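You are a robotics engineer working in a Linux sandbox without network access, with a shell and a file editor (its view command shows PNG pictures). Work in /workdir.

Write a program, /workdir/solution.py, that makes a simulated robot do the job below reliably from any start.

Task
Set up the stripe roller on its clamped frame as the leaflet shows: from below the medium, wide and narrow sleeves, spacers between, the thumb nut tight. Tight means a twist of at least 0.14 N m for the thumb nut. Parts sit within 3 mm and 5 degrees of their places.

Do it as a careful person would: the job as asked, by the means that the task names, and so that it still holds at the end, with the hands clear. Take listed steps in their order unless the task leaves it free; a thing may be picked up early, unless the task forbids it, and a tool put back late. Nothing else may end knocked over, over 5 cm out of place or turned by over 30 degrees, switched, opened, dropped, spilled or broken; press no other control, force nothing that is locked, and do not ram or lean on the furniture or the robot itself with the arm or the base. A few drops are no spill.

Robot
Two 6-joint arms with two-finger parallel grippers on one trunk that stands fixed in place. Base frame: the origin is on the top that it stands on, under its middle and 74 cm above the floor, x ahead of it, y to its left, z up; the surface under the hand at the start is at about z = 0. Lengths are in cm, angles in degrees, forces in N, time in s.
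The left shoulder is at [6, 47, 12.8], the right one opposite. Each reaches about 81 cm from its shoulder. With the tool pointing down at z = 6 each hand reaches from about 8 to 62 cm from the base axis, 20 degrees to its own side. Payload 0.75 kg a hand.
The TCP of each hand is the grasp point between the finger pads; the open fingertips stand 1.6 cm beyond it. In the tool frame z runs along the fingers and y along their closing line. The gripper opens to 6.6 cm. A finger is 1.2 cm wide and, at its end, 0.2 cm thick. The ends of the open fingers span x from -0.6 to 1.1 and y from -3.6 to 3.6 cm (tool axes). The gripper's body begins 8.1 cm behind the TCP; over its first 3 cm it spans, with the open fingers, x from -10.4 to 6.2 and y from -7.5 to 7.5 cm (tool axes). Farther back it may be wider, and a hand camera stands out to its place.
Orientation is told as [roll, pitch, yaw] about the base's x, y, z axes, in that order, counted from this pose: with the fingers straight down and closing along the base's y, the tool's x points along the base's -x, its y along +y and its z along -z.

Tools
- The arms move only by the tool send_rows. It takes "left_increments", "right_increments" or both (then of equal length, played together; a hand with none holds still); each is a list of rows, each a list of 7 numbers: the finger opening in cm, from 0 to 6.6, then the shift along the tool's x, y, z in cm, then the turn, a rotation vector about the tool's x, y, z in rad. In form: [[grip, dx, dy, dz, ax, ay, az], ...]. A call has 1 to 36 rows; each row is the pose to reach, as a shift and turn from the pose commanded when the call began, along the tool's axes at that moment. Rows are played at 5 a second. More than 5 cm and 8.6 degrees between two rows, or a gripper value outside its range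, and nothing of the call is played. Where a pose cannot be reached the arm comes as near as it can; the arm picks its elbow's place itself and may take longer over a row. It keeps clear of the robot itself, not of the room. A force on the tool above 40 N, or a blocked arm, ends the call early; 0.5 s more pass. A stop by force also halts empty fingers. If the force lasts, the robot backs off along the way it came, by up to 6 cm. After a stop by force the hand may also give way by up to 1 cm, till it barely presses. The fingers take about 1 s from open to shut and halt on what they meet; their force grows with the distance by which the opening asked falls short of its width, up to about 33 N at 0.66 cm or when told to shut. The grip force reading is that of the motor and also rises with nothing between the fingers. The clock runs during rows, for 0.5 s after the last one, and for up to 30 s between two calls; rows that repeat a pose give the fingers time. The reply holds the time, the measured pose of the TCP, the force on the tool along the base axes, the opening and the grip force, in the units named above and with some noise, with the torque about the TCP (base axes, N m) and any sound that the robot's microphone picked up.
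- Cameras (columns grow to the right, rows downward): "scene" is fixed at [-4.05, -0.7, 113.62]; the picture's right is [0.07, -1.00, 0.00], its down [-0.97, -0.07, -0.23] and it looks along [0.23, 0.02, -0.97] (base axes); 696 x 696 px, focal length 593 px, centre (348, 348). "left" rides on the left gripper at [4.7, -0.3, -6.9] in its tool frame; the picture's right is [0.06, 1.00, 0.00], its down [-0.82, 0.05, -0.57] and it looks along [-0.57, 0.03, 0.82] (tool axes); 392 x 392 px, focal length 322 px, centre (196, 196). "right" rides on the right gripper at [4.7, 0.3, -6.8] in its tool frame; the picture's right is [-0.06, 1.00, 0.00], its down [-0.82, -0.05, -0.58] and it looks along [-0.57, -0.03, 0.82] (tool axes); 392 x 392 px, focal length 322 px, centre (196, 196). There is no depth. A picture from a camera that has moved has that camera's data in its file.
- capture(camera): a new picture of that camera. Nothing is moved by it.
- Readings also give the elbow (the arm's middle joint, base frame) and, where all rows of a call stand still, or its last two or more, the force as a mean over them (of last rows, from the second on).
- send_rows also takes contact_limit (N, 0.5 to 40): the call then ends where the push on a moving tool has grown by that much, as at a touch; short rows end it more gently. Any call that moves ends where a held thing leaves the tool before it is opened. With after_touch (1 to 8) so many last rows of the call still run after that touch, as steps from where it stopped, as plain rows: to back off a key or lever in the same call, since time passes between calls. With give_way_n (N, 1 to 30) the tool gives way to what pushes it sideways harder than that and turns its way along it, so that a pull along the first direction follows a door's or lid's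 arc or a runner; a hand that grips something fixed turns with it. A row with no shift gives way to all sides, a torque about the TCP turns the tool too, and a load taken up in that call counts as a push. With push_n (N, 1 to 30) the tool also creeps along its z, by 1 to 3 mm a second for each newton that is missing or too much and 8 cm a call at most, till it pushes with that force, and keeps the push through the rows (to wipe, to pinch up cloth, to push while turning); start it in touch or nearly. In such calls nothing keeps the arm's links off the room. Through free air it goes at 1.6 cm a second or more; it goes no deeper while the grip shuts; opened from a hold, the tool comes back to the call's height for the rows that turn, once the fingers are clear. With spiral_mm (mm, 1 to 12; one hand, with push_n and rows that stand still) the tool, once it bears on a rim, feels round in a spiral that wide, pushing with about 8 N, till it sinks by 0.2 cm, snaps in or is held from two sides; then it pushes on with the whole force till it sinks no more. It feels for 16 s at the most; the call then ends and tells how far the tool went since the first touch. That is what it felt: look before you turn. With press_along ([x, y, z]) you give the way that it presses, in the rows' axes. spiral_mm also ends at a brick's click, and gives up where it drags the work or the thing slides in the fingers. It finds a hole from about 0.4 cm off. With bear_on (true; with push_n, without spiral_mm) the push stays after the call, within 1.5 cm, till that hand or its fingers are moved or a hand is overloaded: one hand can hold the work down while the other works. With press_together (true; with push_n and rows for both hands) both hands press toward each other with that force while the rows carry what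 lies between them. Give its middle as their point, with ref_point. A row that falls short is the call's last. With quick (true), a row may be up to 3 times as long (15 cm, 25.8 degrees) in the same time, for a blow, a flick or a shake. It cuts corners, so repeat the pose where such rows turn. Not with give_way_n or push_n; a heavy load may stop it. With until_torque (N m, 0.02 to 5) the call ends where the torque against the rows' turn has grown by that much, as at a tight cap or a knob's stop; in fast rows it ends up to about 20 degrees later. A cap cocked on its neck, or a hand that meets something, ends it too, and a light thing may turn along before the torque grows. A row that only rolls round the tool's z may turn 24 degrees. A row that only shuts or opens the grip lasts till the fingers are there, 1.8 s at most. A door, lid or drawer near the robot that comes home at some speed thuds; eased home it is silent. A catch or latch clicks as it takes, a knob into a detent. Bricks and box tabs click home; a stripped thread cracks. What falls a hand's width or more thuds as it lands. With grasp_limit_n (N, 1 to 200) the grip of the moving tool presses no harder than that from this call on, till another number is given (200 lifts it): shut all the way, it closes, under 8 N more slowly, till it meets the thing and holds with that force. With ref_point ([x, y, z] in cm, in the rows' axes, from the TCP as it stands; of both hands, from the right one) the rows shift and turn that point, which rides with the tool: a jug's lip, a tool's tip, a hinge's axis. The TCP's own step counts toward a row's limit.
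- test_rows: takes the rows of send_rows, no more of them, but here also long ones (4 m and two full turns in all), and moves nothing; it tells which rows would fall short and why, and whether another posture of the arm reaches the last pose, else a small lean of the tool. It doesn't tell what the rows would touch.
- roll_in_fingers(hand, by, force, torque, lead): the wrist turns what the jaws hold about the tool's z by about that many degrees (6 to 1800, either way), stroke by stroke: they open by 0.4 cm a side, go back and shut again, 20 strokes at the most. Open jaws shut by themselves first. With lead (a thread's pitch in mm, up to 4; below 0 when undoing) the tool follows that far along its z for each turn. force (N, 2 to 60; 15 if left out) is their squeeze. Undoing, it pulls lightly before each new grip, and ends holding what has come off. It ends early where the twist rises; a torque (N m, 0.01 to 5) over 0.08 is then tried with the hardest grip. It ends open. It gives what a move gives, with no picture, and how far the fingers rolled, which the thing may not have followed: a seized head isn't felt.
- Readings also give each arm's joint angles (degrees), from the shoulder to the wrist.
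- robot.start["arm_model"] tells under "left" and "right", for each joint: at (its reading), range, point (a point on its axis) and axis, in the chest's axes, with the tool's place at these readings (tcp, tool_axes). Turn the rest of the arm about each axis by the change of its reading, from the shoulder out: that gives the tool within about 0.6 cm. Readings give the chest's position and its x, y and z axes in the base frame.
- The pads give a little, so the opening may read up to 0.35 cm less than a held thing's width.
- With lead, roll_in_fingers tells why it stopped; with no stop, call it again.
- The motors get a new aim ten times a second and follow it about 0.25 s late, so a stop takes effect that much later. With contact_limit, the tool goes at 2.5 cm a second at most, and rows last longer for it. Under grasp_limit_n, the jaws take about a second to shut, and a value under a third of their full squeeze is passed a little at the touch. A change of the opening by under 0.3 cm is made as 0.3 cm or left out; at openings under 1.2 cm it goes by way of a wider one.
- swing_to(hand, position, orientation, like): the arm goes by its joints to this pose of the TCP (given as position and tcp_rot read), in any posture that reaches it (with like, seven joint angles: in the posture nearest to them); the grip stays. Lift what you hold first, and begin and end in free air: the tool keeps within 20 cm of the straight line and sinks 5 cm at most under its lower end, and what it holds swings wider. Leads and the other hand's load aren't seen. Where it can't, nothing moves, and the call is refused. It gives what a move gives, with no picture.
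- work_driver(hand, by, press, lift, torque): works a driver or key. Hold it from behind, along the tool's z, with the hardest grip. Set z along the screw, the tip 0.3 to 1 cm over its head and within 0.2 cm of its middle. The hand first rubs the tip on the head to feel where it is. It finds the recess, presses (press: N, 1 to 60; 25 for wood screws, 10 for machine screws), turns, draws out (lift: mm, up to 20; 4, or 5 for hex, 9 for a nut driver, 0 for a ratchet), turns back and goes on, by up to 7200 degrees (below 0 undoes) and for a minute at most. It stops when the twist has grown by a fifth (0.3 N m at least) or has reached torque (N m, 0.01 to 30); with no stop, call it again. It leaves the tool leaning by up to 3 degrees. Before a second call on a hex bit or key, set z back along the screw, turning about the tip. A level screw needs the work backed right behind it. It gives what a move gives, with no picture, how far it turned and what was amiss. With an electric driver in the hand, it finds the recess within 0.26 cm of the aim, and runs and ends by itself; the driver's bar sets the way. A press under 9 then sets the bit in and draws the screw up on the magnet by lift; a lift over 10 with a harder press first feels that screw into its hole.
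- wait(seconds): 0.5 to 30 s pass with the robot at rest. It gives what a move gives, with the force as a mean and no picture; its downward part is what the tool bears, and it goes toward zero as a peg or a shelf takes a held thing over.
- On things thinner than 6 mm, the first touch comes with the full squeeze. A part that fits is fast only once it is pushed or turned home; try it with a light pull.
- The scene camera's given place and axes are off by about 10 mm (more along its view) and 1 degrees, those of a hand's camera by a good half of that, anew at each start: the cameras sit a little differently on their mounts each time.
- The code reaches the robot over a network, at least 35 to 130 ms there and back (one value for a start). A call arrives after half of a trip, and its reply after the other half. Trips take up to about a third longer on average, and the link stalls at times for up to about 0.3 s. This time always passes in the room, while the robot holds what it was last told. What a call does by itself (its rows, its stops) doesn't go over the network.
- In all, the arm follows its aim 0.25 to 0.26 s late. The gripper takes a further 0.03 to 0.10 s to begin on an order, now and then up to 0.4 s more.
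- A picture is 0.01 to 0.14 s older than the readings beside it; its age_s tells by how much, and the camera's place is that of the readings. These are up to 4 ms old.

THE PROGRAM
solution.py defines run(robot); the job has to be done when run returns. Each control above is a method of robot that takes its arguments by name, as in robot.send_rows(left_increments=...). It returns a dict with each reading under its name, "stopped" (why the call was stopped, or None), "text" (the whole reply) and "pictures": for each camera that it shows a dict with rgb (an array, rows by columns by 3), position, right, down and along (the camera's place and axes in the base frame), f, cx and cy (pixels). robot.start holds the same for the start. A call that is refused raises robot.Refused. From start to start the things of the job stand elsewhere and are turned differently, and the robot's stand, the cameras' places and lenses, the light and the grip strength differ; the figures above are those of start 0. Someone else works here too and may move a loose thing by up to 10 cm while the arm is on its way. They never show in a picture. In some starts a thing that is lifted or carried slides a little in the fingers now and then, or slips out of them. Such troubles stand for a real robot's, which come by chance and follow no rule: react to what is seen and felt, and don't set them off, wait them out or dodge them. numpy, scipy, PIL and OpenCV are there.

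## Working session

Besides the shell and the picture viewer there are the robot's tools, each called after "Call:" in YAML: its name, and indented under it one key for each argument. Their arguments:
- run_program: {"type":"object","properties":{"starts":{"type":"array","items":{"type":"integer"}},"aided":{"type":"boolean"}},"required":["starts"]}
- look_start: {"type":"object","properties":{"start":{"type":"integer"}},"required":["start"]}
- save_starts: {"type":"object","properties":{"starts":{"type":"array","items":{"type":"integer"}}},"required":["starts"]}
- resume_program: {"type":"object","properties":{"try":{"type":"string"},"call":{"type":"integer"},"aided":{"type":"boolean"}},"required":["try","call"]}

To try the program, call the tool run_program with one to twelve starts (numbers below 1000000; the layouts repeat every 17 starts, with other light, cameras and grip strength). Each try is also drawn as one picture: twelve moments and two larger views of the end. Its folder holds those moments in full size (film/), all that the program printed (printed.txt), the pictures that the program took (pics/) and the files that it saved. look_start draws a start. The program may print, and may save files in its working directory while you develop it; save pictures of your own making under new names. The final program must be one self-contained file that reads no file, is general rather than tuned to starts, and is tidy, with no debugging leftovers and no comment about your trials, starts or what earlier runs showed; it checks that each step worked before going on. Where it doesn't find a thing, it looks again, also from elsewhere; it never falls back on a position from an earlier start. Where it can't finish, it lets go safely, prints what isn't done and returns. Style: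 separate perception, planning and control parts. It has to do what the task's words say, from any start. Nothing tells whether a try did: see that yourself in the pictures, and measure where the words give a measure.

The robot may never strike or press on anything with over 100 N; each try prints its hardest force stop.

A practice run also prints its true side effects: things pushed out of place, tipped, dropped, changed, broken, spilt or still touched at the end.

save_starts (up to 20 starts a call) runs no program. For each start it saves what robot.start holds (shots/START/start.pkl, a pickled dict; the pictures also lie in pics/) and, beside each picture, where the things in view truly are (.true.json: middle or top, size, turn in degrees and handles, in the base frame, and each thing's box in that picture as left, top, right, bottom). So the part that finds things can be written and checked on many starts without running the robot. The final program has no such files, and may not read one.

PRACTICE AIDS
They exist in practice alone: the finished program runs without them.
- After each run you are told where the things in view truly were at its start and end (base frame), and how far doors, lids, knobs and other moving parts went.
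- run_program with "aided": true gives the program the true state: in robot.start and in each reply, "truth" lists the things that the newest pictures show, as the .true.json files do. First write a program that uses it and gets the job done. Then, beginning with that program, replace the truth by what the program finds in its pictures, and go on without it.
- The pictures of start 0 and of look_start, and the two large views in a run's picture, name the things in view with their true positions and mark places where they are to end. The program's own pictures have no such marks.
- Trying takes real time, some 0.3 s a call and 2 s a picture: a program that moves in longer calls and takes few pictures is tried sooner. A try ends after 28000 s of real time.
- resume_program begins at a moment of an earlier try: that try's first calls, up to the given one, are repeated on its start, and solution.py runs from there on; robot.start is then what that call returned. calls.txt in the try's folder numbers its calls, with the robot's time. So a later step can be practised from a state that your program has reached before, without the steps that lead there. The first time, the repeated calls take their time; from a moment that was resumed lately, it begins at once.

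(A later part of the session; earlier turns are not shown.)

```bash
cd /workdir/dev; sed -n 1,330p src/70_job*
```

```text
# ======================================================================== control: the job

STROKE = 165 * DEG      # the wrist turns the nut from this far one way to as far the other way
NUT_CLEAR = 4.6         # the opening at which the fingers pass round the nut
HARDEST = 200           # the grasp limit that is none
ATTEMPTS = 6
STRAYING = 13           # how far from its last place a part is readily believed to be
TIGHT = 0.22            # N m over the free running twist; 0.14 are asked for


def fused(offsets):
    """The weighted mean of (offset, covariance) pairs, and its spread in the worst level direction."""
    weights = [np.linalg.inv(covariance) for _, covariance in offsets]
    covariance = np.linalg.inv(sum(weights))
    mean = covariance @ sum(w @ offset for w, (offset, _) in zip(weights, offsets))
    return mean, float(np.sqrt(np.linalg.eigvalsh(covariance[:2, :2]).max()))


def fit_target(view, roller, fitted, part, height, held):
    """From a fit of the whole roller, a closer one of the rod or the tube that a part has to go over."""
    screens = [(part_shape(part), held)]
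    if part is ORANGE_CAP:
        shape, guess = Shape([(ROD_SECTION, None)]), Guess(roller.pose, (0.2, 0.2, 0.05), 0.1 * DEG, pivot=height * UP)
        screens.append((stack_shape(fitted), roller.pose))
    elif part is NUT:
        shape = Shape([(ROD_SECTION, None)] + stack_shape(fitted[-2:]).bodies)
        guess = Guess(roller.pose, 0.2, 0.3 * DEG, pivot=height * UP)
        screens.append((stack_shape(fitted[:-2]), roller.pose))
    elif part.entry == TUBE_TOP:
        shape, guess = stack_shape(fitted[1:]), Guess(roller.pose, (0.2, 0.2, 0.05), 1 * DEG, pivot=height * UP)
    else:
        return roller
    fit = fit_shape(view, shape, guess, screens)
    if not fit or fit.support < 0.4:
        return replace(roller, covariance=roller.covariance + np.diag([0.2, 0.2, 0, 0, 0, 0]) ** 2)
    if part is ORANGE_CAP:
        fit.covariance[3:, 3:] += (1 * DEG) ** 2 * np.eye(3)
    return fit


def offset_between(view, held, roller, height):
    """Shift and turn that bring the held part upright onto the roller's axis at a height, with covariance."""
    goal = roller.pose.place(height * UP)
    offset = np.concatenate([goal - held.pose.p, np.cross(held.pose.axis, roller.pose.axis)])
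    covariance = 2 * (held.covariance_at(held.pose.p) + roller.covariance_at(goal))
    distance = np.linalg.norm(goal - view.pose.p)
    depth = np.outer(*[unit((goal - view.pose.p) * [1, 1, 0.5])] * 2)
    covariance[:3, :3] += (0.035 * distance) ** 2 * depth + np.diag([0.02, 0.02, 0.05]) ** 2
    covariance[3:, 3:] += (0.3 * DEG) ** 2 * np.eye(3) + (1.2 * DEG) ** 2 * (np.eye(3) - depth)
    return offset, covariance


class Job:
    def __init__(self, robot):
        self.link = Link(robot)
        self.arms = {side: Arm(self.link, side) for side in ("left", "right")}
        self.linkages = [arm.linkage for arm in self.arms.values()]
        self.stand = stand_hulls(self.linkages)
        self.room = Room()
        self.scene_error = np.zeros(3)

    def other(self, arm):
        return self.arms["left" if arm.side == "right" else "right"]

    # ---- getting about

    def obstacles(self, arm):
        other = self.other(arm)
        return dict(self.room.obstacles(), other=arm_balls(other.linkage, other.tool, OPEN) + [0, 0, 0, 1.5])

    def travel(self, arm, goal, beside=None):
        space = Space(arm.linkage, self.obstacles(arm), arm.width, arm.load, beside)
        arm.move(route(space, arm.tool, goal))

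    def park(self, *arms):
        for arm in arms or self.arms.values():
            if np.linalg.norm(arm.tool.p - parked(arm.linkage).p) > 3:
                self.travel(arm, parked(arm.linkage))

    # ---- finding things

    def scene(self):
        """The scene camera's view, with the robot masked."""
        picture = self.link.picture("scene")
        hulls = [hull for arm in self.arms.values() for hull in arm_hulls(arm.linkage, arm.tool, arm.width)]
        return View(picture, camera_pose(picture).shifted(-self.scene_error)).without(hulls + self.stand)

    def survey(self, view):
        """Bring the loose parts up to date from the scene camera's view; gives those that it shows standing."""
        room, seen = self.room, {}
        view = view.without(room.hulls(), 0)
        for part, pose in room.loose.items():
            fit = stands(pose) and fit_standing(view, part, pose.p, 0.6)
            if fit:
                seen[part] = fit
                view = view.without([part_hull(part, fit.pose)], 1)
        unseen = [part for part in map(room.as_it_is, LEAFLET_ORDER) if part not in [*seen, *room.fitted]]
        for part, fit in find_parts(view, unseen).items():
            is_near = level_distance(fit.pose, room.loose.get(part, fit.pose)) < STRAYING
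            if (is_near or fit.support > 0.7) and not room.is_taken(part, fit.pose):
                seen[part] = fit
        room.loose |= {part: Pose(fit.pose.p * [1, 1, 0]) for part, fit in seen.items()}
        return list(seen)

    def look_at(self, spot, nearest, tilt, across=None):
        """A view of a place on the table by a hand's camera, that of the nearer hand if it can."""
        for arm in sorted(self.arms.values(), key=lambda arm: np.linalg.norm(arm.linkage.shoulder - spot)):
            with suppress(Trouble):
                self.park(self.other(arm))
                self.travel(arm, plan_watch(arm.linkage, arm.mount, self.obstacles(arm), spot, across, nearest, tilt))
                return arm.look().without(self.stand)
        raise Trouble("no hand can look at that place")

    def looks_over_table(self, near):
        """Views down on all of the table, beginning with some places."""
        grid = sorted(LOOKOUTS, key=lambda spot: min((np.linalg.norm(spot - place) for place in near), default=0))
        for spot in near + grid:
            with suppress(Trouble):
                yield self.look_at(spot, 34, -17 * DEG)

    def face_roller(self, arm, tilt=25 * DEG):
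        self.travel(arm, plan_watch(arm.linkage, arm.mount, self.obstacles(arm), self.room.frame.place(11 * UP),
                                    nearest=28, best_tilt=tilt))

    def sight_frame(self, arm, view, spread, screens=()):
        """Find the roller in a hand's view, and note where it is for this arm."""
        guess = Guess(arm.frame or self.room.frame, (spread, spread, 0.6), arm.tilt_doubt, 2.5 * DEG, 12 * UP)
        fit = fit_with_care(view, roller_shape(self.room.fitted), guess, screens)
        if not fit or fit.support < 0.5:
            raise Trouble(f"the {arm.side} hand's camera does not find the frame")
        arm.frame = upright(arm.learn(fit, 12, self.room.frame), 12)
        return fit.pose

    def sight_on_rod(self, arm, part):
        """Where a part is on the rod, by a hand's camera; None if it is not seen there."""
        view = arm.look()
        frame = self.sight_frame(arm, view, 0.6, [(part_shape(part), arm.frame.shifted(part.seat * UP))])
        fit = find_on_rod(view, part, roller_shape(self.room.fitted), frame)
        return fit and self.room.frame @ frame.inverse() @ fit.pose

    def find_things(self):
        """Find what the scene camera shows, with the arms as they are and with the arms out of the way."""
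        self.room = room = Room()
        frames = []
        for _ in range(2):
            view = self.scene()
            room.leaflet = room.leaflet or find_leaflet(view)
            frames.append(find_frame(view.without(Room(leaflet=room.leaflet).hulls())))
            room.frame = best_seen(frames).pose if any(frames) else None
            self.survey(view)
            self.park()

    def search_frame(self):
        fits = [None]
        for view in self.looks_over_table([np.mean(LOOKOUTS, 0)]):
            fits.append(find_frame(view, 2 * DEG))
            if fits[-1] and fits[-1].support * fits[-1].seen > 0.55:
                break
        if not any(fits):
            raise Trouble("the frame is not to be seen")
        return best_seen(fits).pose

    def get_ready(self, attempt):
        """Find the things, and bring the three cameras to agree."""
        self.find_things()
        room, by_scene = self.room, self.room.frame
        room.frame = by_scene or self.search_frame()
        for arm in self.arms.values():
            arm.frame = None
            arm.set_grip(OPEN)
            is_sure = arm.find_mount()
            self.face_roller(arm, (25, 10, 40)[attempt % 3] * DEG)
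            if not is_sure:
                arm.find_mount()
            self.sight_frame(arm, arm.look(), 1.8)
        room.frame = Pose(np.mean([arm.frame.p for arm in self.arms.values()], 0) * [1, 1, 0], room.frame.R)
        if by_scene:
            self.scene_error = self.scene_error + by_scene.p - room.frame.p
            room.shift(room.frame.p - by_scene.p)
        if room.missing:
            self.survey(self.scene())
        for part in room.missing:
            with suppress(Trouble):
                room.note(*squared_up(part, self.search_table(part, []), self.linkages))

    def search_rod(self, part):
        """Where a part is on the rod, by the hand that sees it lower; None if neither does."""
        found = []
        for arm in self.arms.values():
            with suppress(Trouble):
                self.face_roller(arm)
                found.append(self.sight_on_rod(arm, part))
        return min(filter(None, found), key=lambda pose: pose.p[2], default=None)

    def sight_stray(self, view, part):
        """Find a part in a hand's view. Known things are masked; those that look like it, where the view has them."""
        room = self.room
        view = view.without(room.hulls((POST, HANDLE, *WIRES)))
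        for other, pose in room.loose.items():
            if other is not part:
                fit = other.colour == part.colour and stands(pose) and fit_standing(view, other, pose.p, 1.0)
                view = view.without([part_hull(other, fit.pose if fit else pose)])
        fit = find_stray(view, part, room.frame)
        return fit if fit and not room.is_taken(part, fit.pose) else None

    def sight_closely(self, part, pose):
        """Find a part again from close by, looking at one of its ends."""
        middle, across = part.middle(pose), np.arctan2(pose.axis[0], -pose.axis[1])
        with suppress(Trouble):
            fit = self.sight_stray(self.look_at(middle, 19 + part.height, 0, across), part)
            return fit if fit and np.linalg.norm(part.middle(fit.pose) - middle) < 4 else None

    def search_table(self, part, near):
        """Where and how a part rests, by the hands' cameras."""
        fits, enough = [], {"grey": 0.65, "black": 0.82}.get(part.colour, 0.72)
        for view in self.looks_over_table(near):
            far = self.sight_stray(view, part)
            close = far and far.support > enough - 0.15 and self.sight_closely(part, far.pose)
            for fit, least in ((close, enough - 0.08), (far, enough)):
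                if fit and fit.support > least and fit.seen > 0.85:
                    return fit.pose
            fits += [far, close]
        if not any(fits):
            raise Trouble(f"the {part.name} is not to be seen")
        return best_seen(fits).pose

    def locate(self, part, failures):
        """Find where a part is. The scene camera, or else its last place, is trusted till it has led to failures."""
        room, last = self.room, self.room.loose.get(part)
        self.park()
        trust = 2 if part in self.survey(self.scene()) else 1 if last else 0
        if failures >= trust or last and not stands(last):
            near = [pose.p * [1, 1, 0] for pose in dict.fromkeys([room.loose.get(part), last]) if pose]
            pose = part in LEAFLET_ORDER and self.search_rod(part) or self.search_table(part, near)
            room.note(*squared_up(part, pose, self.linkages))
            self.park()

    # ---- taking a part

    def check_identity(self, part, view, guess, score):
        """Make sure from close by that a sleeve is not one of the others."""
        loose = self.room.loose
        for other in [other for other in loose if other is not part and other.colour == part.colour]:
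            fit = fit_shape(view, part_shape(other), guess)
            if fit and fit.support > 0.6 and fit.score > score + 0.08:
                loose[part], loose[other] = loose[other], loose[part]
                raise Trouble(f"what was taken for the {part.name} is the {other.name}")

    def check_way_up(self, part, view, fit):
        pose = fit and part in TWINS and seen_overturned(view, part, fit, 0.05)
        if pose:
            self.room.note(*squared_up(part, brought_to_rest(part, pose, view.pose.p, self.room.frame), self.linkages))
            raise Trouble(f"what was taken for the {part.name} is the {part.twin.name}")

    def sight_part(self, arm, part, pose, spread):
        """Where a part is, by the hand's camera. One that stands on the table also shows how the arm is off."""
        view, known = arm.look(), self.room.loose[part]
        pivot, tilt = part.grip_height * UP, arm.tilt_doubt + (0 if stands(known) else 3 * DEG)
        guess = Guess(Pose(pose.place(pivot) - known.R @ pivot, known.R),
                      (spread, spread, min(spread, 0.6 if stands(known) else 1.3)), tilt, pivot=pivot)
        fit = fit_shape(view, part_shape(part), guess, [(roller_shape(self.room.fitted), arm.frame)])
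        if spread > 1:
            self.check_identity(part, view, guess, fit.score if fit else 0)
            if not self.room.is_at_rod(known):
                self.check_way_up(part, view, fit)
        if not is_clear(fit):
            raise Trouble(f"the {part.name} is not where it was")
        if not stands(known):
            return upright(fit.pose, part.grip_height) if is_upright(known) else fit.pose
        pose = Pose(upright(arm.learn(fit, part.grip_height), part.grip_height).p)
        self.room.loose[part] = Pose(pose.p * [1, 1, 0])
        return pose

    def sight_load(self, arm, view):
        """Fit the held part in its own hand's view."""
        part, _ = arm.load
        fits = [fit_shape(view, part_shape(part), Guess(arm.held, 0.3, 3 * DEG, pivot=part.grip_height * UP))]
        if not fits[0] or fits[0].support < 0.8:
            guess = Guess(arm.held, (0.5, 0.5, 0.7), 7 * DEG, pivot=part.grip_height * UP)
            fits.append(fit_shape(view, part_shape(part), guess, count=8, budget=100000))
        fit = max(filter(None, fits), key=lambda fit: fit.score + 0.08 * (fit is fits[0]), default=None)
        if not is_clear(fit):
            raise Trouble(f"the {part.name} does not sit in the fingers as it should")
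        arm.load = part, arm.tool.inverse() @ fit.pose
        return fit

    def pick(self, arm, part, azimuth, tilt):
        pose = self.room.loose[part]
        arm.grip = part.opening
        self.travel(arm, backed(grasp(part, pose, azimuth, tilt), STANDOFF))
        pose = self.sight_part(arm, part, pose, 1.3)
        arm.settle(backed(grasp(part, pose, azimuth, tilt), 3.5), 0.3, 0.5)
        pose = self.sight_part(arm, part, pose, 0.4)
        arm.settle(grasp(part, pose, azimuth, tilt), 0.15, 0.2)
        pose = self.sight_part(arm, part, pose, 0.2)
        goal = grasp(part, pose, azimuth, tilt)
        if np.linalg.norm(goal.p - arm.tool.p) > 0.18:
            arm.settle(goal, 0.12, 0.15)
        in_hand = arm.tool.inverse() @ pose
        arm.set_grip(0.0, grasp_limit_n=HARDEST)
        if not arm.grips(part):
            raise Trouble(f"the fingers did not close on the {part.name}")
        arm.load = part, in_hand
        del self.room.loose[part]
        self.lift(arm)
        self.sight_load(arm, arm.look())

    def lift(self, arm):
        """Lift the held part straight up, off the table or off the rod."""
        rise = max(0.5, ROD_TIP + 1.5 - arm.held.p[2]) if self.room.is_at_rod(arm.held) else 3
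        goal = arm.tool.shifted(rise * UP)
        arm.move(line(arm.tool, goal, 0.8))
        if arm.miss(goal)[2] < -max(1.3, 0.2 * rise) and arm.reading("force")[2] < -PRESSING:
            raise Trouble(f"the {arm.load[0].name} does not come up")

    def put_down(self, arm, place, azimuth, tilt=None):
        """Stand the held part on a place or, with a tilt for the hand, let go of it there as it then leans."""
        part = arm.load[0]
        self.travel(arm, arm.holding(place, azimuth, tilt).shifted(5 * UP))
        with suppress(Trouble):
            self.sight_load(arm, arm.look())
        arm.lower(arm.settle(arm.holding(place, azimuth, tilt).shifted(1.2 * UP), 0.3, 0.3), 1.65, 0.3)
        if angle_between(arm.held.axis, UP) > 10 * DEG:
            return self.let_go(arm, OPEN)
        self.let_go(arm, part.release)
        self.room.loose[part] = Pose(place)

    def let_go(self, arm, opening):
        self.room.loose[arm.load[0]] = arm.held
        arm.set_grip(opening)
```

```bash
cd /workdir/dev; sed -n 331,640p src/70_job*
```

```text
        arm.load = None
        arm.move(line(arm.tool, backed(arm.tool, 7), 1.2))

    # ---- putting a part on the rod

    def watch(self, arm, azimuth, height, across):
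        """Set the other hand's camera on the roller, clear of where this arm is going to work."""
        part, watcher, frame = arm.load[0], self.other(arm), self.room.frame
        tools = [arm.holding(frame.place(h * UP), azimuth) for h in (height + 4, height, part.seat)]
        if part is NUT:
            tools += [tools[1] @ Pose(R=about_z(angle)) for angle in np.arange(1, 8) * 45 * DEG]
        sweep = np.vstack([arm_balls(arm.linkage, tool, OPEN) for tool in tools])
        obstacles = dict(self.room.obstacles(), other=sweep + [0, 0, 0, 1.5])
        point = frame.place((max(height, 8) - 0.5) * UP)
        self.travel(watcher, plan_watch(watcher.linkage, watcher.mount, obstacles, point, across))

    def offset_by_watcher(self, arm, height, spread):
        """The held part's offset by the other hand's camera, in a list that is empty if it does not see enough."""
        part, watcher = arm.load[0], self.other(arm)
        shape, roller = part_shape(part), roller_shape(self.room.fitted)
        pivot = min(height, ROD_TIP) * UP
        view = watcher.look()
        across = Pose(watcher.frame.p - arm.frame.p)
        guess = Guess(watcher.frame, spread, watcher.tilt_doubt, 1.5 * DEG, pivot)
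        stack = fit_shape(view.without(finger_hulls(across @ arm.tool, arm.width), 6), roller, guess,
                          [(shape, across @ arm.held)])
        if not stack or stack.support < 0.45:
            return []
        across = Pose(stack.pivot - arm.frame.place(pivot))
        view = view.without(finger_hulls(across @ arm.tool, arm.width), 4)
        held = fit_shape(view, shape, Guess(across @ arm.held, 0.45, 1.5 * DEG), [(roller, stack.pose)])
        if not is_clear(held):
            return []
        watcher.frame = upright(watcher.learn(stack, pivot[2]), pivot[2])
        return [offset_between(view, held, fit_target(view, stack, self.room.fitted, part, height, held.pose), height)]

    def offset_by_holder(self, arm, height):
        """The same by the holding hand's camera."""
        part, view = arm.load[0], arm.look()
        held = self.sight_load(arm, view)
        if part is TUBE:
            return []
        guess = Guess(arm.frame, 0.4, 0.8 * DEG, 1.5 * DEG, min(height, ROD_TIP) * UP)
        stack = fit_shape(view, roller_shape(self.room.fitted), guess, [(part_shape(part), held.pose)])
        if not stack or stack.support < 0.5:
            return []
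        return [offset_between(view, held, fit_target(view, stack, self.room.fitted, part, height, held.pose), height)]

    def measure(self, arm, height, tolerance=np.inf):
        """Shift and turn that the held part needs to be on the roller's axis at a height, by both hands' cameras."""
        offsets = self.offset_by_holder(arm, height) + self.offset_by_watcher(arm, height, 0.4)
        if not offsets or fused(offsets)[1] > tolerance:
            self.watch(arm, arm.azimuth, height, self.other(arm).azimuth)
            offsets += self.offset_by_watcher(arm, height, 0.7)
        if not offsets:
            raise Trouble(f"neither hand sees the {arm.load[0].name} at the roller")
        offset = fused(offsets)[0]
        arm.frame = Pose(arm.held.p + offset[:3] - height * UP, arm.frame.R)
        return offset

    def line_up(self, arm, height, tolerance):
        """Bring the held part onto the roller's axis at a height; gives the tool's pose for that."""
        for _ in range(5):
            offset = self.measure(arm, height, 1.6 * tolerance)
            goal = arm.tool.turned(turn(offset[3:]), arm.held.p).shifted(offset[:3])
            near = np.linalg.norm(offset[:3] * [1, 1, 0.3]) < 4 * tolerance and np.linalg.norm(offset[3:]) < 2 * DEG
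            goal = arm.settle(goal, tolerance, min(0.4, 2.5 * tolerance))
            if near:
                return goal
        raise Trouble(f"the {arm.load[0].name} could not be lined up")

    def bring_over(self, arm, azimuth):
        """Carry the held part to a little over what it has to fit."""
        part = arm.load[0]
        goal = arm.holding(arm.frame.place((ROD_TIP + 1.4) * UP), azimuth)
        self.travel(arm, goal.shifted((0.8 if part is NUT else 1.5) * UP))
        self.watch(arm, azimuth, ROD_TIP - 0.7, azimuth)
        self.sight_frame(self.other(arm), self.other(arm).look(), 0.7)
        arm.settle(goal, 0.3, 0.4)
        goal = self.line_up(arm, ROD_TIP + 1, 0.2)
        if part.entry < ROD_TIP and not arm.lower(goal, ROD_TIP + 0.3 - part.entry, 3):
            raise Trouble(f"the {part.name} did not pass over the rod")
        if part is TUBE:
            self.watch(arm, azimuth, part.entry, azimuth)
            self.offset_by_watcher(arm, part.entry, 0.7)

    def enter(self, arm):
        """Get the held part started on what it has to fit; gives the tool's pose and the part's height then."""
        part = arm.load[0]
        for _ in range(5):
            goal = self.line_up(arm, part.entry + 0.35, 0.08)
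            if arm.lower(goal, 1.1, 0.28):
                miss = self.measure(arm, part.entry - 0.75)
                if miss[2] > -0.35 and np.hypot(*miss[:2]) < 0.8:
                    return goal.shifted((miss[2] - 1.1) * UP), part.entry - 0.75
            arm.settle(goal.shifted(0.2 * UP), 0.3, 0.25)
        raise Trouble(f"the {part.name} does not go on")

    def put_on(self, arm, azimuth):
        part, frame = arm.load[0], self.room.frame
        self.bring_over(arm, azimuth)
        goal, height = self.enter(arm)
        space = Space(arm.linkage, self.room.obstacles(), part.release, beside="roller")
        lowest = lowest_release(space, part.seat, lambda h: arm.tool.shifted(frame.place(h * UP) - arm.held.p))
        arm.lower(goal, max(0.01, height - lowest - 0.1), 0.5 if part is ORANGE_CAP else 1.5)
        self.let_go(arm, part.release)
        self.check_seat(arm, part)

    def check_seat(self, arm, part):
        room = self.room
        room.loose[part] = room.frame.shifted(part.seat * UP)
        self.travel(arm, plan_watch(arm.linkage, arm.mount, self.obstacles(arm),
                                    room.frame.place(max(part.seat, 9) * UP)))
        pose = self.sight_on_rod(arm, part)
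        if not pose or abs(pose.p[2] - part.seat) > (0.25 if part is NUT else SEATED):
            raise Trouble(f"the {part.name} is not on its seat")
        room.note_fitted(part)

    # ---- screwing the nut down

    def nut_holds(self, arm):
        """Pull lightly at the gripped nut, and tell whether the thread holds it."""
        low = arm.tool
        arm.move(line(low, low.shifted(0.9 * UP), 0.3), free=False)
        if arm.tool.p[2] - low.p[2] > 0.3:
            return False
        arm.move([arm.tool.shifted(-0.05 * UP)], free=False)
        return True

    def start_thread(self, arm):
        """Set the nut on the rod's tip and turn it, till it holds against a pull."""
        start = arm.spin_angle
        for _ in range(4):
            goal = self.line_up(arm, ROD_TIP + 0.5, 0.08)
            arm.lower(goal, 1.1, 0.28)
            is_free = not arm.spin(STROKE, 12 * DEG, until_torque=0.15)
            low = arm.tool
            if is_free and self.nut_holds(arm):
                return
            arm.settle(low.shifted(1.2 * UP), 0.3, 0.3)
            arm.spin(start)
        raise Trouble("the thumb nut does not take the thread")

    def regrip_nut(self, arm, lean, spin, force):
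        """Let go of the nut, turn the wrist back and take the nut anew, on the wrist's axis."""
        arm.relax()
        arm.set_grip(NUT_CLEAR)
        arm.spin(spin)
        middle, wanted = NUT.grip_height * UP, FINGERTIP * UP
        place = arm.tool.place(wanted)
        for _ in range(6):
            tips = arm.tool.place(wanted)
            fit = fit_shape(arm.look(), part_shape(NUT), Guess(Pose(place - middle), 0.5, 2 * DEG, pivot=middle))
            if not is_clear(fit):
                break
            place = fit.pivot
            if np.hypot(*(place - tips)[:2]) < 0.3 and -0.3 < tips[2] - place[2] < 0.3:
                arm.set_grip(0.0, grasp_limit_n=force)
                if arm.grips(NUT):
                    return fit.pose
                break
            arm.settle(arm.tool.turned(turn_onto(arm.tool.axis, lean), tips).shifted(place - tips), 0.15, 0.18, tries=4)
            arm.relax()
        raise Trouble("the fingers do not get hold of the thumb nut on the rod")

    def tighten(self, arm, lean, free_twist):
        """Turn the nut on in small steps with the hardest grip, and tell whether it came tight."""
        self.regrip_nut(arm, lean, -STROKE / 2, HARDEST)
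        width = arm.width
        for _ in range(14):
            stopped = arm.spin(arm.spin_angle + 3 * DEG)
            if arm.twist > free_twist + TIGHT:
                return True
            if stopped or arm.width < width - 0.1:
                break
        return False

    def screw_down(self, arm, lean):
        """Run the nut down stroke by stroke, and tighten it."""
        free_twists, arm.load = [0.06], None
        self.room.loose[NUT] = self.room.frame.shifted((NUT.seat + 0.3) * UP)
        for _ in range(14):
            self.regrip_nut(arm, lean, -STROKE, 15)
            if not arm.spin(STROKE, 14 * DEG, until_torque=0.08):
                free_twists.append(arm.twist)
            elif self.tighten(arm, lean, np.median(free_twists)):
                arm.relax()
                arm.set_grip(NUT_CLEAR)
                arm.spin(0.0)
                arm.move(line(arm.tool, backed(arm.tool, 3.5), 1.2))
                return
        raise Trouble("the thumb nut does not come tight")

    def screw_on(self, arm, azimuth):
        self.bring_over(arm, azimuth)
        lean = arm.tool.axis
        self.start_thread(arm)
        self.screw_down(arm, lean)
        self.check_seat(self.other(arm), NUT)

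    def go_on_screwing(self, arm, azimuth, tilt):
        """Take the nut where it is on the rod, and screw it down from there."""
        pose = Pose(arm.frame.place(self.room.loose[NUT].p * UP))
        goal = grasp(NUT, pose, azimuth, tilt)
        arm.grip = NUT_CLEAR
        self.travel(arm, backed(goal, 2.5), beside=NUT)
        pose = self.sight_part(arm, NUT, pose, 0.8)
        arm.settle(grasp(NUT, Pose(pose.p), azimuth, tilt), 0.2, 0.25)
        pose = self.regrip_nut(arm, goal.axis, arm.spin_angle, HARDEST)
        in_hand = arm.tool.inverse() @ pose
        if self.nut_holds(arm):
            self.screw_down(arm, goal.axis)
            self.check_seat(self.other(arm), NUT)
        else:
            arm.load = NUT, in_hand
            del self.room.loose[NUT]
            self.screw_on(arm, azimuth)

    # ---- the whole job

    def set_aside(self, arm):
        """Lift the held part clear and set it on the table, upright if the hand's tilt allows it."""
        part = arm.load[0]
        self.lift(arm)
        self.park(self.other(arm))
        tilt = None if part is TUBE or -48 * DEG < arm.tilt < 62 * DEG else np.sign(arm.tilt) * 45 * DEG
        best = plan_setting_down(arm.linkage, self.obstacles(arm), lambda *at: arm.holding(*at, tilt))
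        if not best:
            raise Trouble(f"there is no place to set the {part.name} down")
        self.put_down(arm, *best[1], tilt)

    def clear_hand(self, arm):
        """Stand what the hand holds on the table; failing that, open the fingers and back them off."""
        for _ in range(2):
            if arm.load and arm.grips(arm.load[0]):
                with suppress(*SETBACKS):
                    return self.set_aside(arm)
        if arm.load:
            self.room.loose[arm.load[0]], arm.load = arm.held, None
        arm.set_grip(min(OPEN, max(arm.width + 1.5, NUT_CLEAR)))
        if arm.tool.p[2] < ROD_TIP + 2:
            arm.follow(line(arm.tool, backed(arm.tool, 4), 1.2))

    def carry_out(self, part, plan):
        arm = self.arms[plan.side]
        try:
            if part is NUT and self.room.is_at_rod(self.room.loose[NUT]):
                return self.go_on_screwing(arm, plan.put_azimuth, plan.tilt)
            self.pick(arm, part, plan.pick_azimuth, plan.tilt)
            if plan.place is not None:
                return self.put_down(arm, plan.place, plan.put_azimuth, plan.tipping)
            return (self.screw_on if part is NUT else self.put_on)(arm, plan.put_azimuth)
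        except SETBACKS:
            self.clear_hand(arm)
            raise

    def fit(self, part, failed, attempt):
        """Bring a part from wherever it is to its seat; plans that fail are added to a list."""
        room = self.room
        for relays in range(5):
            self.locate(room.as_it_is(part), 0 if relays else attempt)
            pose = room.loose[room.as_it_is(part)]
            if part is not NUT and room.is_at_rod(pose) and pose.p[2] < part.seat + SEATED:
                return room.note_fitted(part)
            failed.append(plan_next(self.arms, room, part, failed, choosy=not relays))
            self.carry_out(room.as_it_is(part), failed[-1])
            failed.pop()
            if part in room.fitted:
                return
        raise Trouble(f"the {part.name} cannot be brought to the rod")

    def run(self):
        persist(self.get_ready)
        for part in LEAFLET_ORDER:
            persist(self.fit, part, [])


def persist(step, *arguments):
    """Try a step several times; it is told the number of the attempt."""
    for attempt in range(ATTEMPTS - 1):
        try:
            return step(*arguments, attempt)
        except SETBACKS as trouble:
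            print("Trying again:", trouble)
    return step(*arguments, ATTEMPTS - 1)


def run(robot):
    job = Job(robot)
    try:
        job.run()
        print("Done: all parts are on the rod and the thumb nut is tight.")
    except SETBACKS as trouble:
        missing = ", ".join(part.name for part in LEAFLET_ORDER if part not in job.room.fitted)
        print(f"Not done: {trouble}. Still to be fitted: {missing}.")
    for arm in job.arms.values():
        with suppress(Trouble):
            job.park(arm)
```

```bash
cd /workdir/dev; cat dbg.py; echo ------; cat ex4.py; echo ------; cat ed.py; echo -----; cat ls.py; echo -----; cat load.py; echo ----; cat resume.py; echo ----; cat lg; echo; cat build.py; cat fm.py rw.py
```

```text
# ---------------------------------------------------------------- development hooks
import sys as _sys, time as _time, pickle as _pickle, os as _os, traceback as _tb
_sys.path.insert(0, '/workdir/dev')
import viz as _viz
_log = open('log.txt', 'w'); _print = print; _brief = []
def print(*a, **k):
    _print(*a, file=_log, flush=True, **k)
    if str(a[0]).startswith(('Trying', 'Giving', 'Not done', 'Done', 'CRASH', 'END', '   SOUND', '>')): _print('[%d]' % _D['calls'], *(a if not a[0].startswith('CRASH') else (a[0], a[1][-160:])))
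np.set_printoptions(precision=2, suppress=True, linewidth=200)
class _S: traced = staticmethod(traced); lookup = staticmethod(lookup); nearest_edges = staticmethod(nearest_edges)
_D = dict(n=0, pic=0, truth=None, moves=[], ims={}, t0=_time.time(), fits=[], calls=0, raw={})
_os.makedirs('fit', exist_ok=True)
def _wrap(owner, name):
    def deco(f):
        old = owner[name] if isinstance(owner, dict) else getattr(owner, name)
        new = lambda *a, **k: f(old, *a, **k)
        owner.__setitem__(name, new) if isinstance(owner, dict) else setattr(owner, name, new)
    return deco
@_wrap(Link, 'picture')
def _(old, self, camera):
    rep = self.robot.capture(camera=camera); _D['calls'] += 1; _D['pic'] = _D['calls']; _D['cam'] = camera; _D['truth'] = rep.get('truth')
    q = rep['pictures'][camera]; _D['raw']['%03d_%s' % (_D['pic'], camera)] = dict(q, rgb=cv2.imencode('.png', np.asarray(q['rgb']))[1])
    return q
@_wrap(Link, 'call')
def _(old, self, name, **k):
    r = old(self, name, **k); _D['calls'] += 1; _D['truth'] = r.get('truth')
    if r.get('sound') or 'sound' in r['text'] or 'heard' in r['text']: print('   SOUND[%d]' % _D['calls'], [l for l in r['text'].split('\n') if 'sound' in l or 'heard' in l])
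    if r['stopped'] or name != 'send_rows' or 'push_n' in k or 'short' in r['text']: print('   [%d] %s stopped=%s | %s' % (_D['calls'], name, r['stopped'], [l[:200] for l in r['text'].split('\n') if 'short' in l]))
    return r
@_wrap(globals(), 'fit_shape')
def _(old, view, shape, guess, screens=(), **k):
    t = _time.time(); f = old(view, shape, guess, screens, **k)
    if view.rgb.shape[0] > 500 or k.get('budget', 99999) < 10001: return f
    who = _sys._getframe(2).f_code.co_name; key = '%03d_%s' % (_D['pic'], _D.get('cam'))
    txt = '%s %s' % (who, 'None' if not f else 's%.2f c%.2f v%.2f' % (f.support, f.colour, f.seen))
    print('     fit', key, txt, '' if not f else 'd %s tilt %s' % (f.pivot - guess.pose.place(guess.pivot), f.pose.axis[:2] / DEG), '%.1fs' % (_time.time() - t))
    n = _D['ims'].get(key, (None, 0)); im = _viz.overlay(_S, view, [(shape, f.pose if f else guess.pose, screens)], text='\n' * n[1] + key + ' ' + txt, im=n[0])
    _D['ims'] = {key: (im, n[1] + 1)}; cv2.imwrite('fit/%s.jpg' % key, im)
    _D['fits'].append(dict(key=key, f=view.f, who=who, cam=(view.pose.p, view.pose.R), clear=np.packbits(view.clear > .5), shape=shape.__dict__, screens=[(s.__dict__, p.p, p.R) for s, p in screens],
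                           guess=(guess.pose.p, guess.pose.R, guess.shift, guess.tilt, guess.spin, guess.pivot), fit=f and (f.pose.p, f.pose.R, f.support, f.colour)))
    return f
@_wrap(Arm, 'follow')
def _(old, self, way, *a, **k):
    L = self.linkage; rec = dict(side=self.side, n=len(way), prev=L.angles(way[-2]) - self.offsets if len(way) > 1 else L.angles(self.read), q0=L.angles(self.read), a0=L.angles(self.aim), t0=self.sag, goal=L.angles(way[-1]) - self.offsets, load=bool(self.load))
    r = old(self, way, *a, **k); rec.update(q1=L.angles(self.read), a1=L.angles(self.aim), t1=self.sag, stopped=r, call=_D['calls']); _D['moves'].append(rec)
    print('     mv[%d] %s n%d %s err %s %s lead %s F %s w %.2f' % (_D['calls'], self.side[0], len(way), _sys._getframe(3).f_code.co_name, self.miss(way[-1]), np.round(turn_vector(self.tool.R @ way[-1].R.T) / DEG, 1), self.aim.p - self.read.p, self.reading('force'), self.width))
    return r
@_wrap(Arm, 'settle')
def _(old, self, goal, *a, **k):
    c = _D['calls']; r = old(self, goal, *a, **k); print('     st[%d] %s calls %d miss %s askew %.1f bend %.0f' % (_D['calls'], self.side[0], _D['calls'] - c, self.miss(goal), np.linalg.norm(turn_vector(goal.R @ self.tool.R.T)) / DEG, self.linkage.angles(self.read)[2] / DEG)); return r
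@_wrap(Arm, 'learn')
def _(old, self, fit, height, *a):
    r = old(self, fit, height, *a); print('     learn', self.side, self.offsets / DEG, 'left tilt', r.axis[:2] / DEG, 'pos', r.p); return r
@_wrap(Arm, 'find_mount')
def _(old, self):
    m = self.mount; r = old(self); print('   mount', self.side, r, self.mount.p - m.p, turn_vector(self.mount.R @ m.R.T) / DEG); return r
@_wrap(Arm, 'set_grip')
def _(old, self, opening, **k):
    old(self, opening, **k); print('   grip[%d]' % _D['calls'], self.side, opening, '->', self.width, self.reading('finger_force'))
@_wrap(Arm, 'spin')
def _(old, self, to, *a, **k):
    r = old(self, to, *a, **k); print('   spin[%d] %.0f twist %.2f w %.2f' % (_D['calls'], self.spin_angle / DEG, self.twist, self.width), self.reading('force'), _truth('nut', 'yaw')); return r
for _n in ('find_stray', 'find_on_rod'):
    @_wrap(globals(), _n)
    def _(old, view, part, *a):
        t = _time.time(); f = old(view, part, *a); key = '%03d_%s' % (_D['pic'], _D.get('cam'))
        txt = '%s %s' % (old.__name__, 'None' if not f else 's%.2f c%.2f v%.2f' % (f.support, f.colour, f.seen))
        print('     fit', key, txt, '' if not f else (f.pose.p, f.pose.axis), '%.1fs' % (_time.time() - t), _truth(part.name))
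        _D.setdefault('strays', []).append(dict(key=key, who=old.__name__, part=part.name, cam=(view.pose.p, view.pose.R), clear=np.packbits(view.clear > .5), truth=_D['truth'], frame=a[-1] and (a[-1].p, a[-1].R)))
        cv2.imwrite('fit/%s.jpg' % key, _viz.overlay(_S, view, [(part_shape(part), f.pose, ())] if f else [], text=key + ' ' + txt))
        return f
for _n in ('plan_part', 'plan_relay', 'plan_tipping'):
    @_wrap(globals(), _n)
    def _(old, *a, **k):
        r = old(*a, **k); print('PLAN', a[2].name, old.__name__, r and (r.side, round(r.tilt / DEG), round(r.pick_azimuth / DEG), round(r.put_azimuth / DEG), r.place, r.tipping)); return r
@_wrap(globals(), 'seen_overturned')
def _(old, view, part, fit, margin):
    r = old(view, part, fit, margin); pose = fit.pose; w = part.waist * UP
    if NUT in (part, part.twin):
        eye = pose.local(view.pose.p); level = part.height * (eye[2] > 0)
        print('   WAYUP[%d]' % _D['calls'], part.name, 'axis', pose.axis, 'level', level, 'facing %.2f dark %.2f' % (abs(unit(eye - level * UP)[2]), darkest_spot(view, pose, level)), bool(r), _truth(part.name)); return r
    a, b = [fit_shape(view, part_shape(part), Guess(q, 0.25, 2 * DEG, pivot=w), budget=4000) for q in (pose, pose @ Pose(2 * w, about_y(np.pi)))]
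    if a and b: print('   WAYUP[%d]' % _D['calls'], part.name, 'axis z %.2f' % pose.axis[2], 's %.2f %.2f gain %.2f margin %.2f' % (a.support, b.support, (b.length * (b.support - .5) - a.length * (a.support - .5)) / min(a.length, b.length), margin), bool(r), _truth(part.name))
    return r
@_wrap(Job, 'sight_on_rod')
def _(old, self, arm, part):
    r = old(self, arm, part); print('SEAT', part.name, r and r.p - self.room.frame.p - part.seat * UP, _truth(part.name)); return r
@_wrap(globals(), 'fused')
def _(old, offsets):
    r = old(offsets); sc = np.array([1, 1, 1, 1 / DEG, 1 / DEG])
    print('   OFFSET', r[0][:5] * sc, '%.2f' % r[1], '<-', *[o[:5] * sc for o, _ in offsets])
    return r
def _truth(name, what='tilt'):
    T = _D['truth'] or []; T = T['things'] if isinstance(T, dict) else T
    return [(t['centre'], t.get(what)) for t in T if all(w in t['name'] for w in name.split() if w != 'upturned')]
@_wrap(Job, 'measure')
def _(old, self, arm, height, *a):
    r = old(self, arm, height, *a); print('   measured at', round(height, 2), 'truth', _truth(arm.load[0].name), 'grip', arm.load[1].place(arm.load[0].grip_height * UP), arm.load[1].axis / DEG); return r
for _n in [n for n in ('survey', 'pick', 'put_on', 'get_ready', 'put_down', 'screw_on', 'clear_hand', 'search_rod', 'search_table', 'go_on_screwing') if hasattr(Job, n)]:
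    def _mk(n):
        @_wrap(Job, n)
        def _(old, self, *a, **k):
            print('== %s call %d sim %.0f real %.0f' % (n, _D['calls'], self.link.readings['time_s'], _time.time() - _D['t0']))
            r = old(self, *a, **k)
            if n.startswith('search'): (r or n == 'search_table') and print('>' + n, a[0].name, r and (r.p.round(1), np.round(r.axis, 2)), 'truth', _truth(a[0].name))
            if n == 'survey': print('   room', self.room.frame and self.room.frame.p, {p.name.split()[0]: q.p[:2].round(1).tolist() for p, q in self.room.loose.items()})
            return r
    _mk(_n)
class _P(_pickle.Pickler):
    def persistent_id(self, o):
        if isinstance(o, Part): return ('part', o.name)
        if isinstance(o, Link): return ('link', 0)
        if isinstance(o, type) and o.__name__ in globals() and globals()[o.__name__] is o and o.__module__ == Job.__module__: return ('cls', o.__name__)
def _U(f, link):
    class U(_pickle.Unpickler):
        def persistent_load(self, k): return link if k[0] == 'link' else globals()[k[1]] if k[0] == 'cls' else [p for p in [*LEAFLET_ORDER, *TWINS] if p.name == k[1]][0]
    return U(f).load()
def _save(job):
    _os.makedirs('state', exist_ok=True)
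    _P(open('state/%03d.pkl' % _D['calls'], 'wb')).dump(job.__dict__)
for _n in [n for n in ('scene', 'put_on', 'screw_on') if hasattr(Job, n)]:
    @_wrap(Job, _n)
    def _(old, self, *a, **k):
        _save(self); return old(self, *a, **k)
@_wrap(globals(), 'run')
def _(old, robot):
    if robot.start['time_s'] < 0.5: return old(robot)
    g = {}; exec(open('/workdir/dev/resume.py').read(), globals(), g)
    job = object.__new__(Job); job.__dict__.update(_U(open(g['STATE'], 'rb'), Link(robot))); _D['calls'] = int(g['STATE'][-7:-4])
    g['go'](job)
@_wrap(globals(), 'run')
def _(old, robot):
    try: old(robot)
    except Exception: print('CRASH', _tb.format_exc())
    finally:
        _pickle.dump(dict(strays=_D.get('strays'), moves=_D['moves'], fits=_D['fits'], raw=_D['raw']), open('dbg.pkl', 'wb')); print('END calls', _D['calls'], 'real %.0f' % (_time.time() - _D['t0']))
@_wrap(globals(), 'persist')
def _(old, step, *a):
    def st(*b):
        try: return step(*b)
        except Exception as e:
            if not isinstance(e, Trouble): print('CRASH caught', _tb.format_exc())
            raise
    return old(st, *a)
------

# dev experiment: turn the nut and the caps over, forget it, then bring each upright again
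def _exp(robot):
    job = Job(robot); job.get_ready(0); room = job.room
    rng = np.random.default_rng(int(abs(robot.start['left_position'][0]) * 1000 + abs(robot.start['right_position'][1]) * 77))
    def show(what, part): job.park(); job.link.picture('scene'); print('>' + what, part.name, _truth(part.name))
    class Ready(BaseException): pass
    old = Job.bring_over
    def stop(self, arm, az):
        part = arm.load[0]; self.link.picture('scene'); print('>READY', part.name, _truth(part.name)); self.set_aside(arm); raise Ready()
    Job.bring_over = stop
    for part in (NUT, ORANGE_CAP, GREY_CAP):
        try:
            job.locate(part, 0)
            plan = plan_tipping(job.arms, room, part, [])
            if not plan:
                job.carry_out(part, plan_relay(job.arms, room, part, [])); job.locate(part, 0); plan = plan_tipping(job.arms, room, part, [])
            job.carry_out(part, plan); show('TIPPED', part)
            if part is not ORANGE_CAP and rng.random() < 0.6:
                job.locate(part, 0); th = room.as_it_is(part)
                if th is part: room.note(part.twin, part.overturned(room.loose[part]))
                plan = plan_relay(job.arms, room, part.twin, [])
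                if plan: job.carry_out(part.twin, plan); show('ON HEAD', part)
            room.note(part, Pose(room.loose[room.as_it_is(part)].p * [1, 1, 0]))
            persist(job.fit, part, [])
        except Ready: show('END', part)
        except Trouble as e:
            print('>FAIL', part.name, e)
            for a in job.arms.values(): job.clear_hand(a)
def run(robot):
    try: _exp(robot)
    except Exception: print('CRASH', _tb.format_exc())
    finally:
        _pickle.dump(dict(strays=_D.get('strays'), moves=_D['moves'], fits=_D['fits'], raw=_D['raw']), open('dbg.pkl', 'wb')); print('END calls', _D['calls'], 'real %.0f' % (_time.time() - _D['t0']))
------
def sub(f,a,b,n=1):
    import glob
    f=glob.glob('/workdir/dev/src/%s*'%f)[0] if f[0].isdigit() else f
    s=open(f).read(); assert s.count(a)>=1,(f,a); assert n==0 or s.count(a)==n,(f,a,s.count(a)); open(f,'w').write(s.replace(a,b))
def between(f,a,b,new):
    import glob
    f=glob.glob('/workdir/dev/src/%s*'%f)[0]; s=open(f).read(); i=s.index(a); j=s.index(b,i+1) if b else len(s); open(f,'w').write(s[:i]+new+s[j:])
-----
import pickle, sol
from sol import *
np.set_printoptions(precision=2,suppress=True,linewidth=200)
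class FakeLink: readings=None
def state(path):
    class U(pickle.Unpickler):
        def persistent_load(self,k): return FakeLink() if k[0]=='link' else getattr(sol,k[1]) if k[0]=='cls' else [p for p in [*LEAFLET_ORDER,*TWINS] if p.name==k[1]][0]
    job=object.__new__(Job); job.__dict__.update(U(open('/workdir/runs/'+path,'rb')).load()); job.linkages=[a.linkage for a in job.arms.values()]; return job
-----
import pickle,glob,numpy as np,cv2
import sol as S
def load(run):
    return pickle.load(open(glob.glob('/workdir/runs/%s*/dbg.pkl'%run)[0],'rb'))
def view_of(D,f):
    q=dict(D['raw'][f['key']]); q['rgb']=cv2.imdecode(q['rgb'],1)
    v=S.View(q,S.Pose(*f['cam'])); v.clear=np.unpackbits(f['clear'])[:v.clear.size].reshape(v.clear.shape).astype(np.float32); return v
def shape_of(d):
    s=S.Shape(); s.__dict__.update(d); return s
def screens_of(f): return [(shape_of(s),S.Pose(p,R)) for s,p,R in f['screens']]
def guess_of(f):
    g=f['guess']; return S.Guess(S.Pose(g[0],g[1]),*g[2:])
----
STATE='/workdir/runs/018_start1/state/253.pkl'
def go(job):
    arm=job.arms['right']; R=job.link.robot; L=arm.linkage; w=job.arms['left']
    for a in (arm,w): a.sag=np.zeros(6); a.aim=a.read
    job.park(); rng=np.random.default_rng(0); out=[]
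    def test(tools):
        rows=[[6.0,*map(float,(arm.aim.inverse()@t).p),*map(float,turn_vector((arm.aim.inverse()@t).R))] for t in tools]
        return R.test_rows(right_increments=rows)['text']
    far={'a':balls(np.array([[99,99,99.]]))}
    def sample(kind,n,draw,obst,lo,hi):
        k=0
        while k<n:
            t=draw()
            if L.ease(t)<0.3 or not lo<Space(L,obst).gap(t)<hi: continue
            swing,away,rise=L.wrist(t); mid=L.with_wrist(swing,max(away-3,30) if kind!='arm' else 25,22 if kind!='arm' else 32,t.R)
            out.append((kind,t.p,t.R,test([mid,t]),(w.read.p,w.read.R))); k+=1
    def foot():
        p=L.shoulder*[1,1,0]+rng.uniform(13,26)*heading(rng.uniform(-0.3,1.8))
        return grasp(GREEN,p+rng.choice([0,0,7])*UP,L.bearing(p)+rng.uniform(-2,2),rng.uniform(0,42)*DEG)
    def trunk():
        p=rng.uniform(7,18)*heading(rng.uniform(-1.5,0.8))
        return grasp(GREEN,p+rng.choice([0,0,7])*UP,L.bearing(p)+rng.uniform(-2,2),rng.uniform(0,42)*DEG)
    sample('foot',160,foot,far,0.5,5)
    sample('trunk',120,trunk,{'t':job.room.obstacles()['trunk']},0,5)
    job.travel(w,grasp(GREEN,job.room.frame.place(22*UP),-1.1,28*DEG))
    def watch():
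        p=job.room.frame.place(rng.uniform(18,24)*UP)
        return aimed(arm.mount,p,L.bearing(p)+rng.uniform(-0.9,0.9),rng.uniform(10,50)*DEG,rng.uniform(12,22))
    sample('arm',100,watch,{'o':arm_balls(w.linkage,w.read,OPEN)},0,5)
    _pickle.dump(out,open('self.pkl','wb'))
----
#!/bin/bash
awk -v a=$2 -v b=$3 'match($0,/(mv|st|grip|spin|   )\[[0-9]+\]|fit [0-9]+/){s=substr($0,RSTART,RLENGTH); gsub(/[^0-9]/,"",s); n=s+0} n>=a&&n<=b' /workdir/runs/$1*/log.txt | sed 's/  */ /g' | cut -c1-${4:-170}

import glob,sys
src=''.join(open(f).read() for f in sorted(glob.glob('/workdir/dev/src/*.py'))).rstrip()+'\n'
open('/workdir/dev/sol.py','w').write(src)
if len(sys.argv)>1:
    extra=''.join(open('/workdir/dev/'+f).read() for f in sys.argv[1:] if f!='final')
    open('/workdir/solution.py','w').write(src+extra)
import sys,glob,cv2,numpy as np,os
ims=[]
for a in sys.argv[1:]:
    r,ns=a.split(':'); have={int(os.path.basename(f).split('_')[0]):f for f in glob.glob('/workdir/runs/%s_start%s/fit/*.jpg'%tuple(r.split('.')))}
    for n in ns.split(','): ims.append(cv2.imread(have[min(have,key=lambda h:abs(h-int(n)))]))
cols=min(4,len(ims))
while len(ims)%cols: ims.append(ims[0]*0)
cv2.imwrite('/workdir/dev/s.png',np.vstack([np.hstack(ims[i:i+cols]) for i in range(0,len(ims),cols)]))
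import sys,cv2,numpy as np
from load import *
ims=[];C={}
for a in sys.argv[1:]:
    r,ns=a.split(':'); r='%s_start%s/../%s_start%s'%(tuple(r.split('.'))*2); D=load(r); have={int(k.split('_')[0]):k for k in D['raw']}
    for n in ns.split(','):
        k=have[min(have,key=lambda h:abs(h-int(n)))]; im=cv2.imdecode(D['raw'][k]['rgb'],1)[...,::-1]; im=cv2.resize(np.ascontiguousarray(im),(392,392)); im=(255*(im/255.)**.75).astype(np.uint8); cv2.putText(im,k,(5,385),0,.5,(0,255,255),1); ims.append(im)
cols=min(4,len(ims))
while len(ims)%cols: ims.append(ims[0]*0)
cv2.imwrite('/workdir/dev/s.png',np.vstack([np.hstack(ims[i:i+cols]) for i in range(0,len(ims),cols)]))
```

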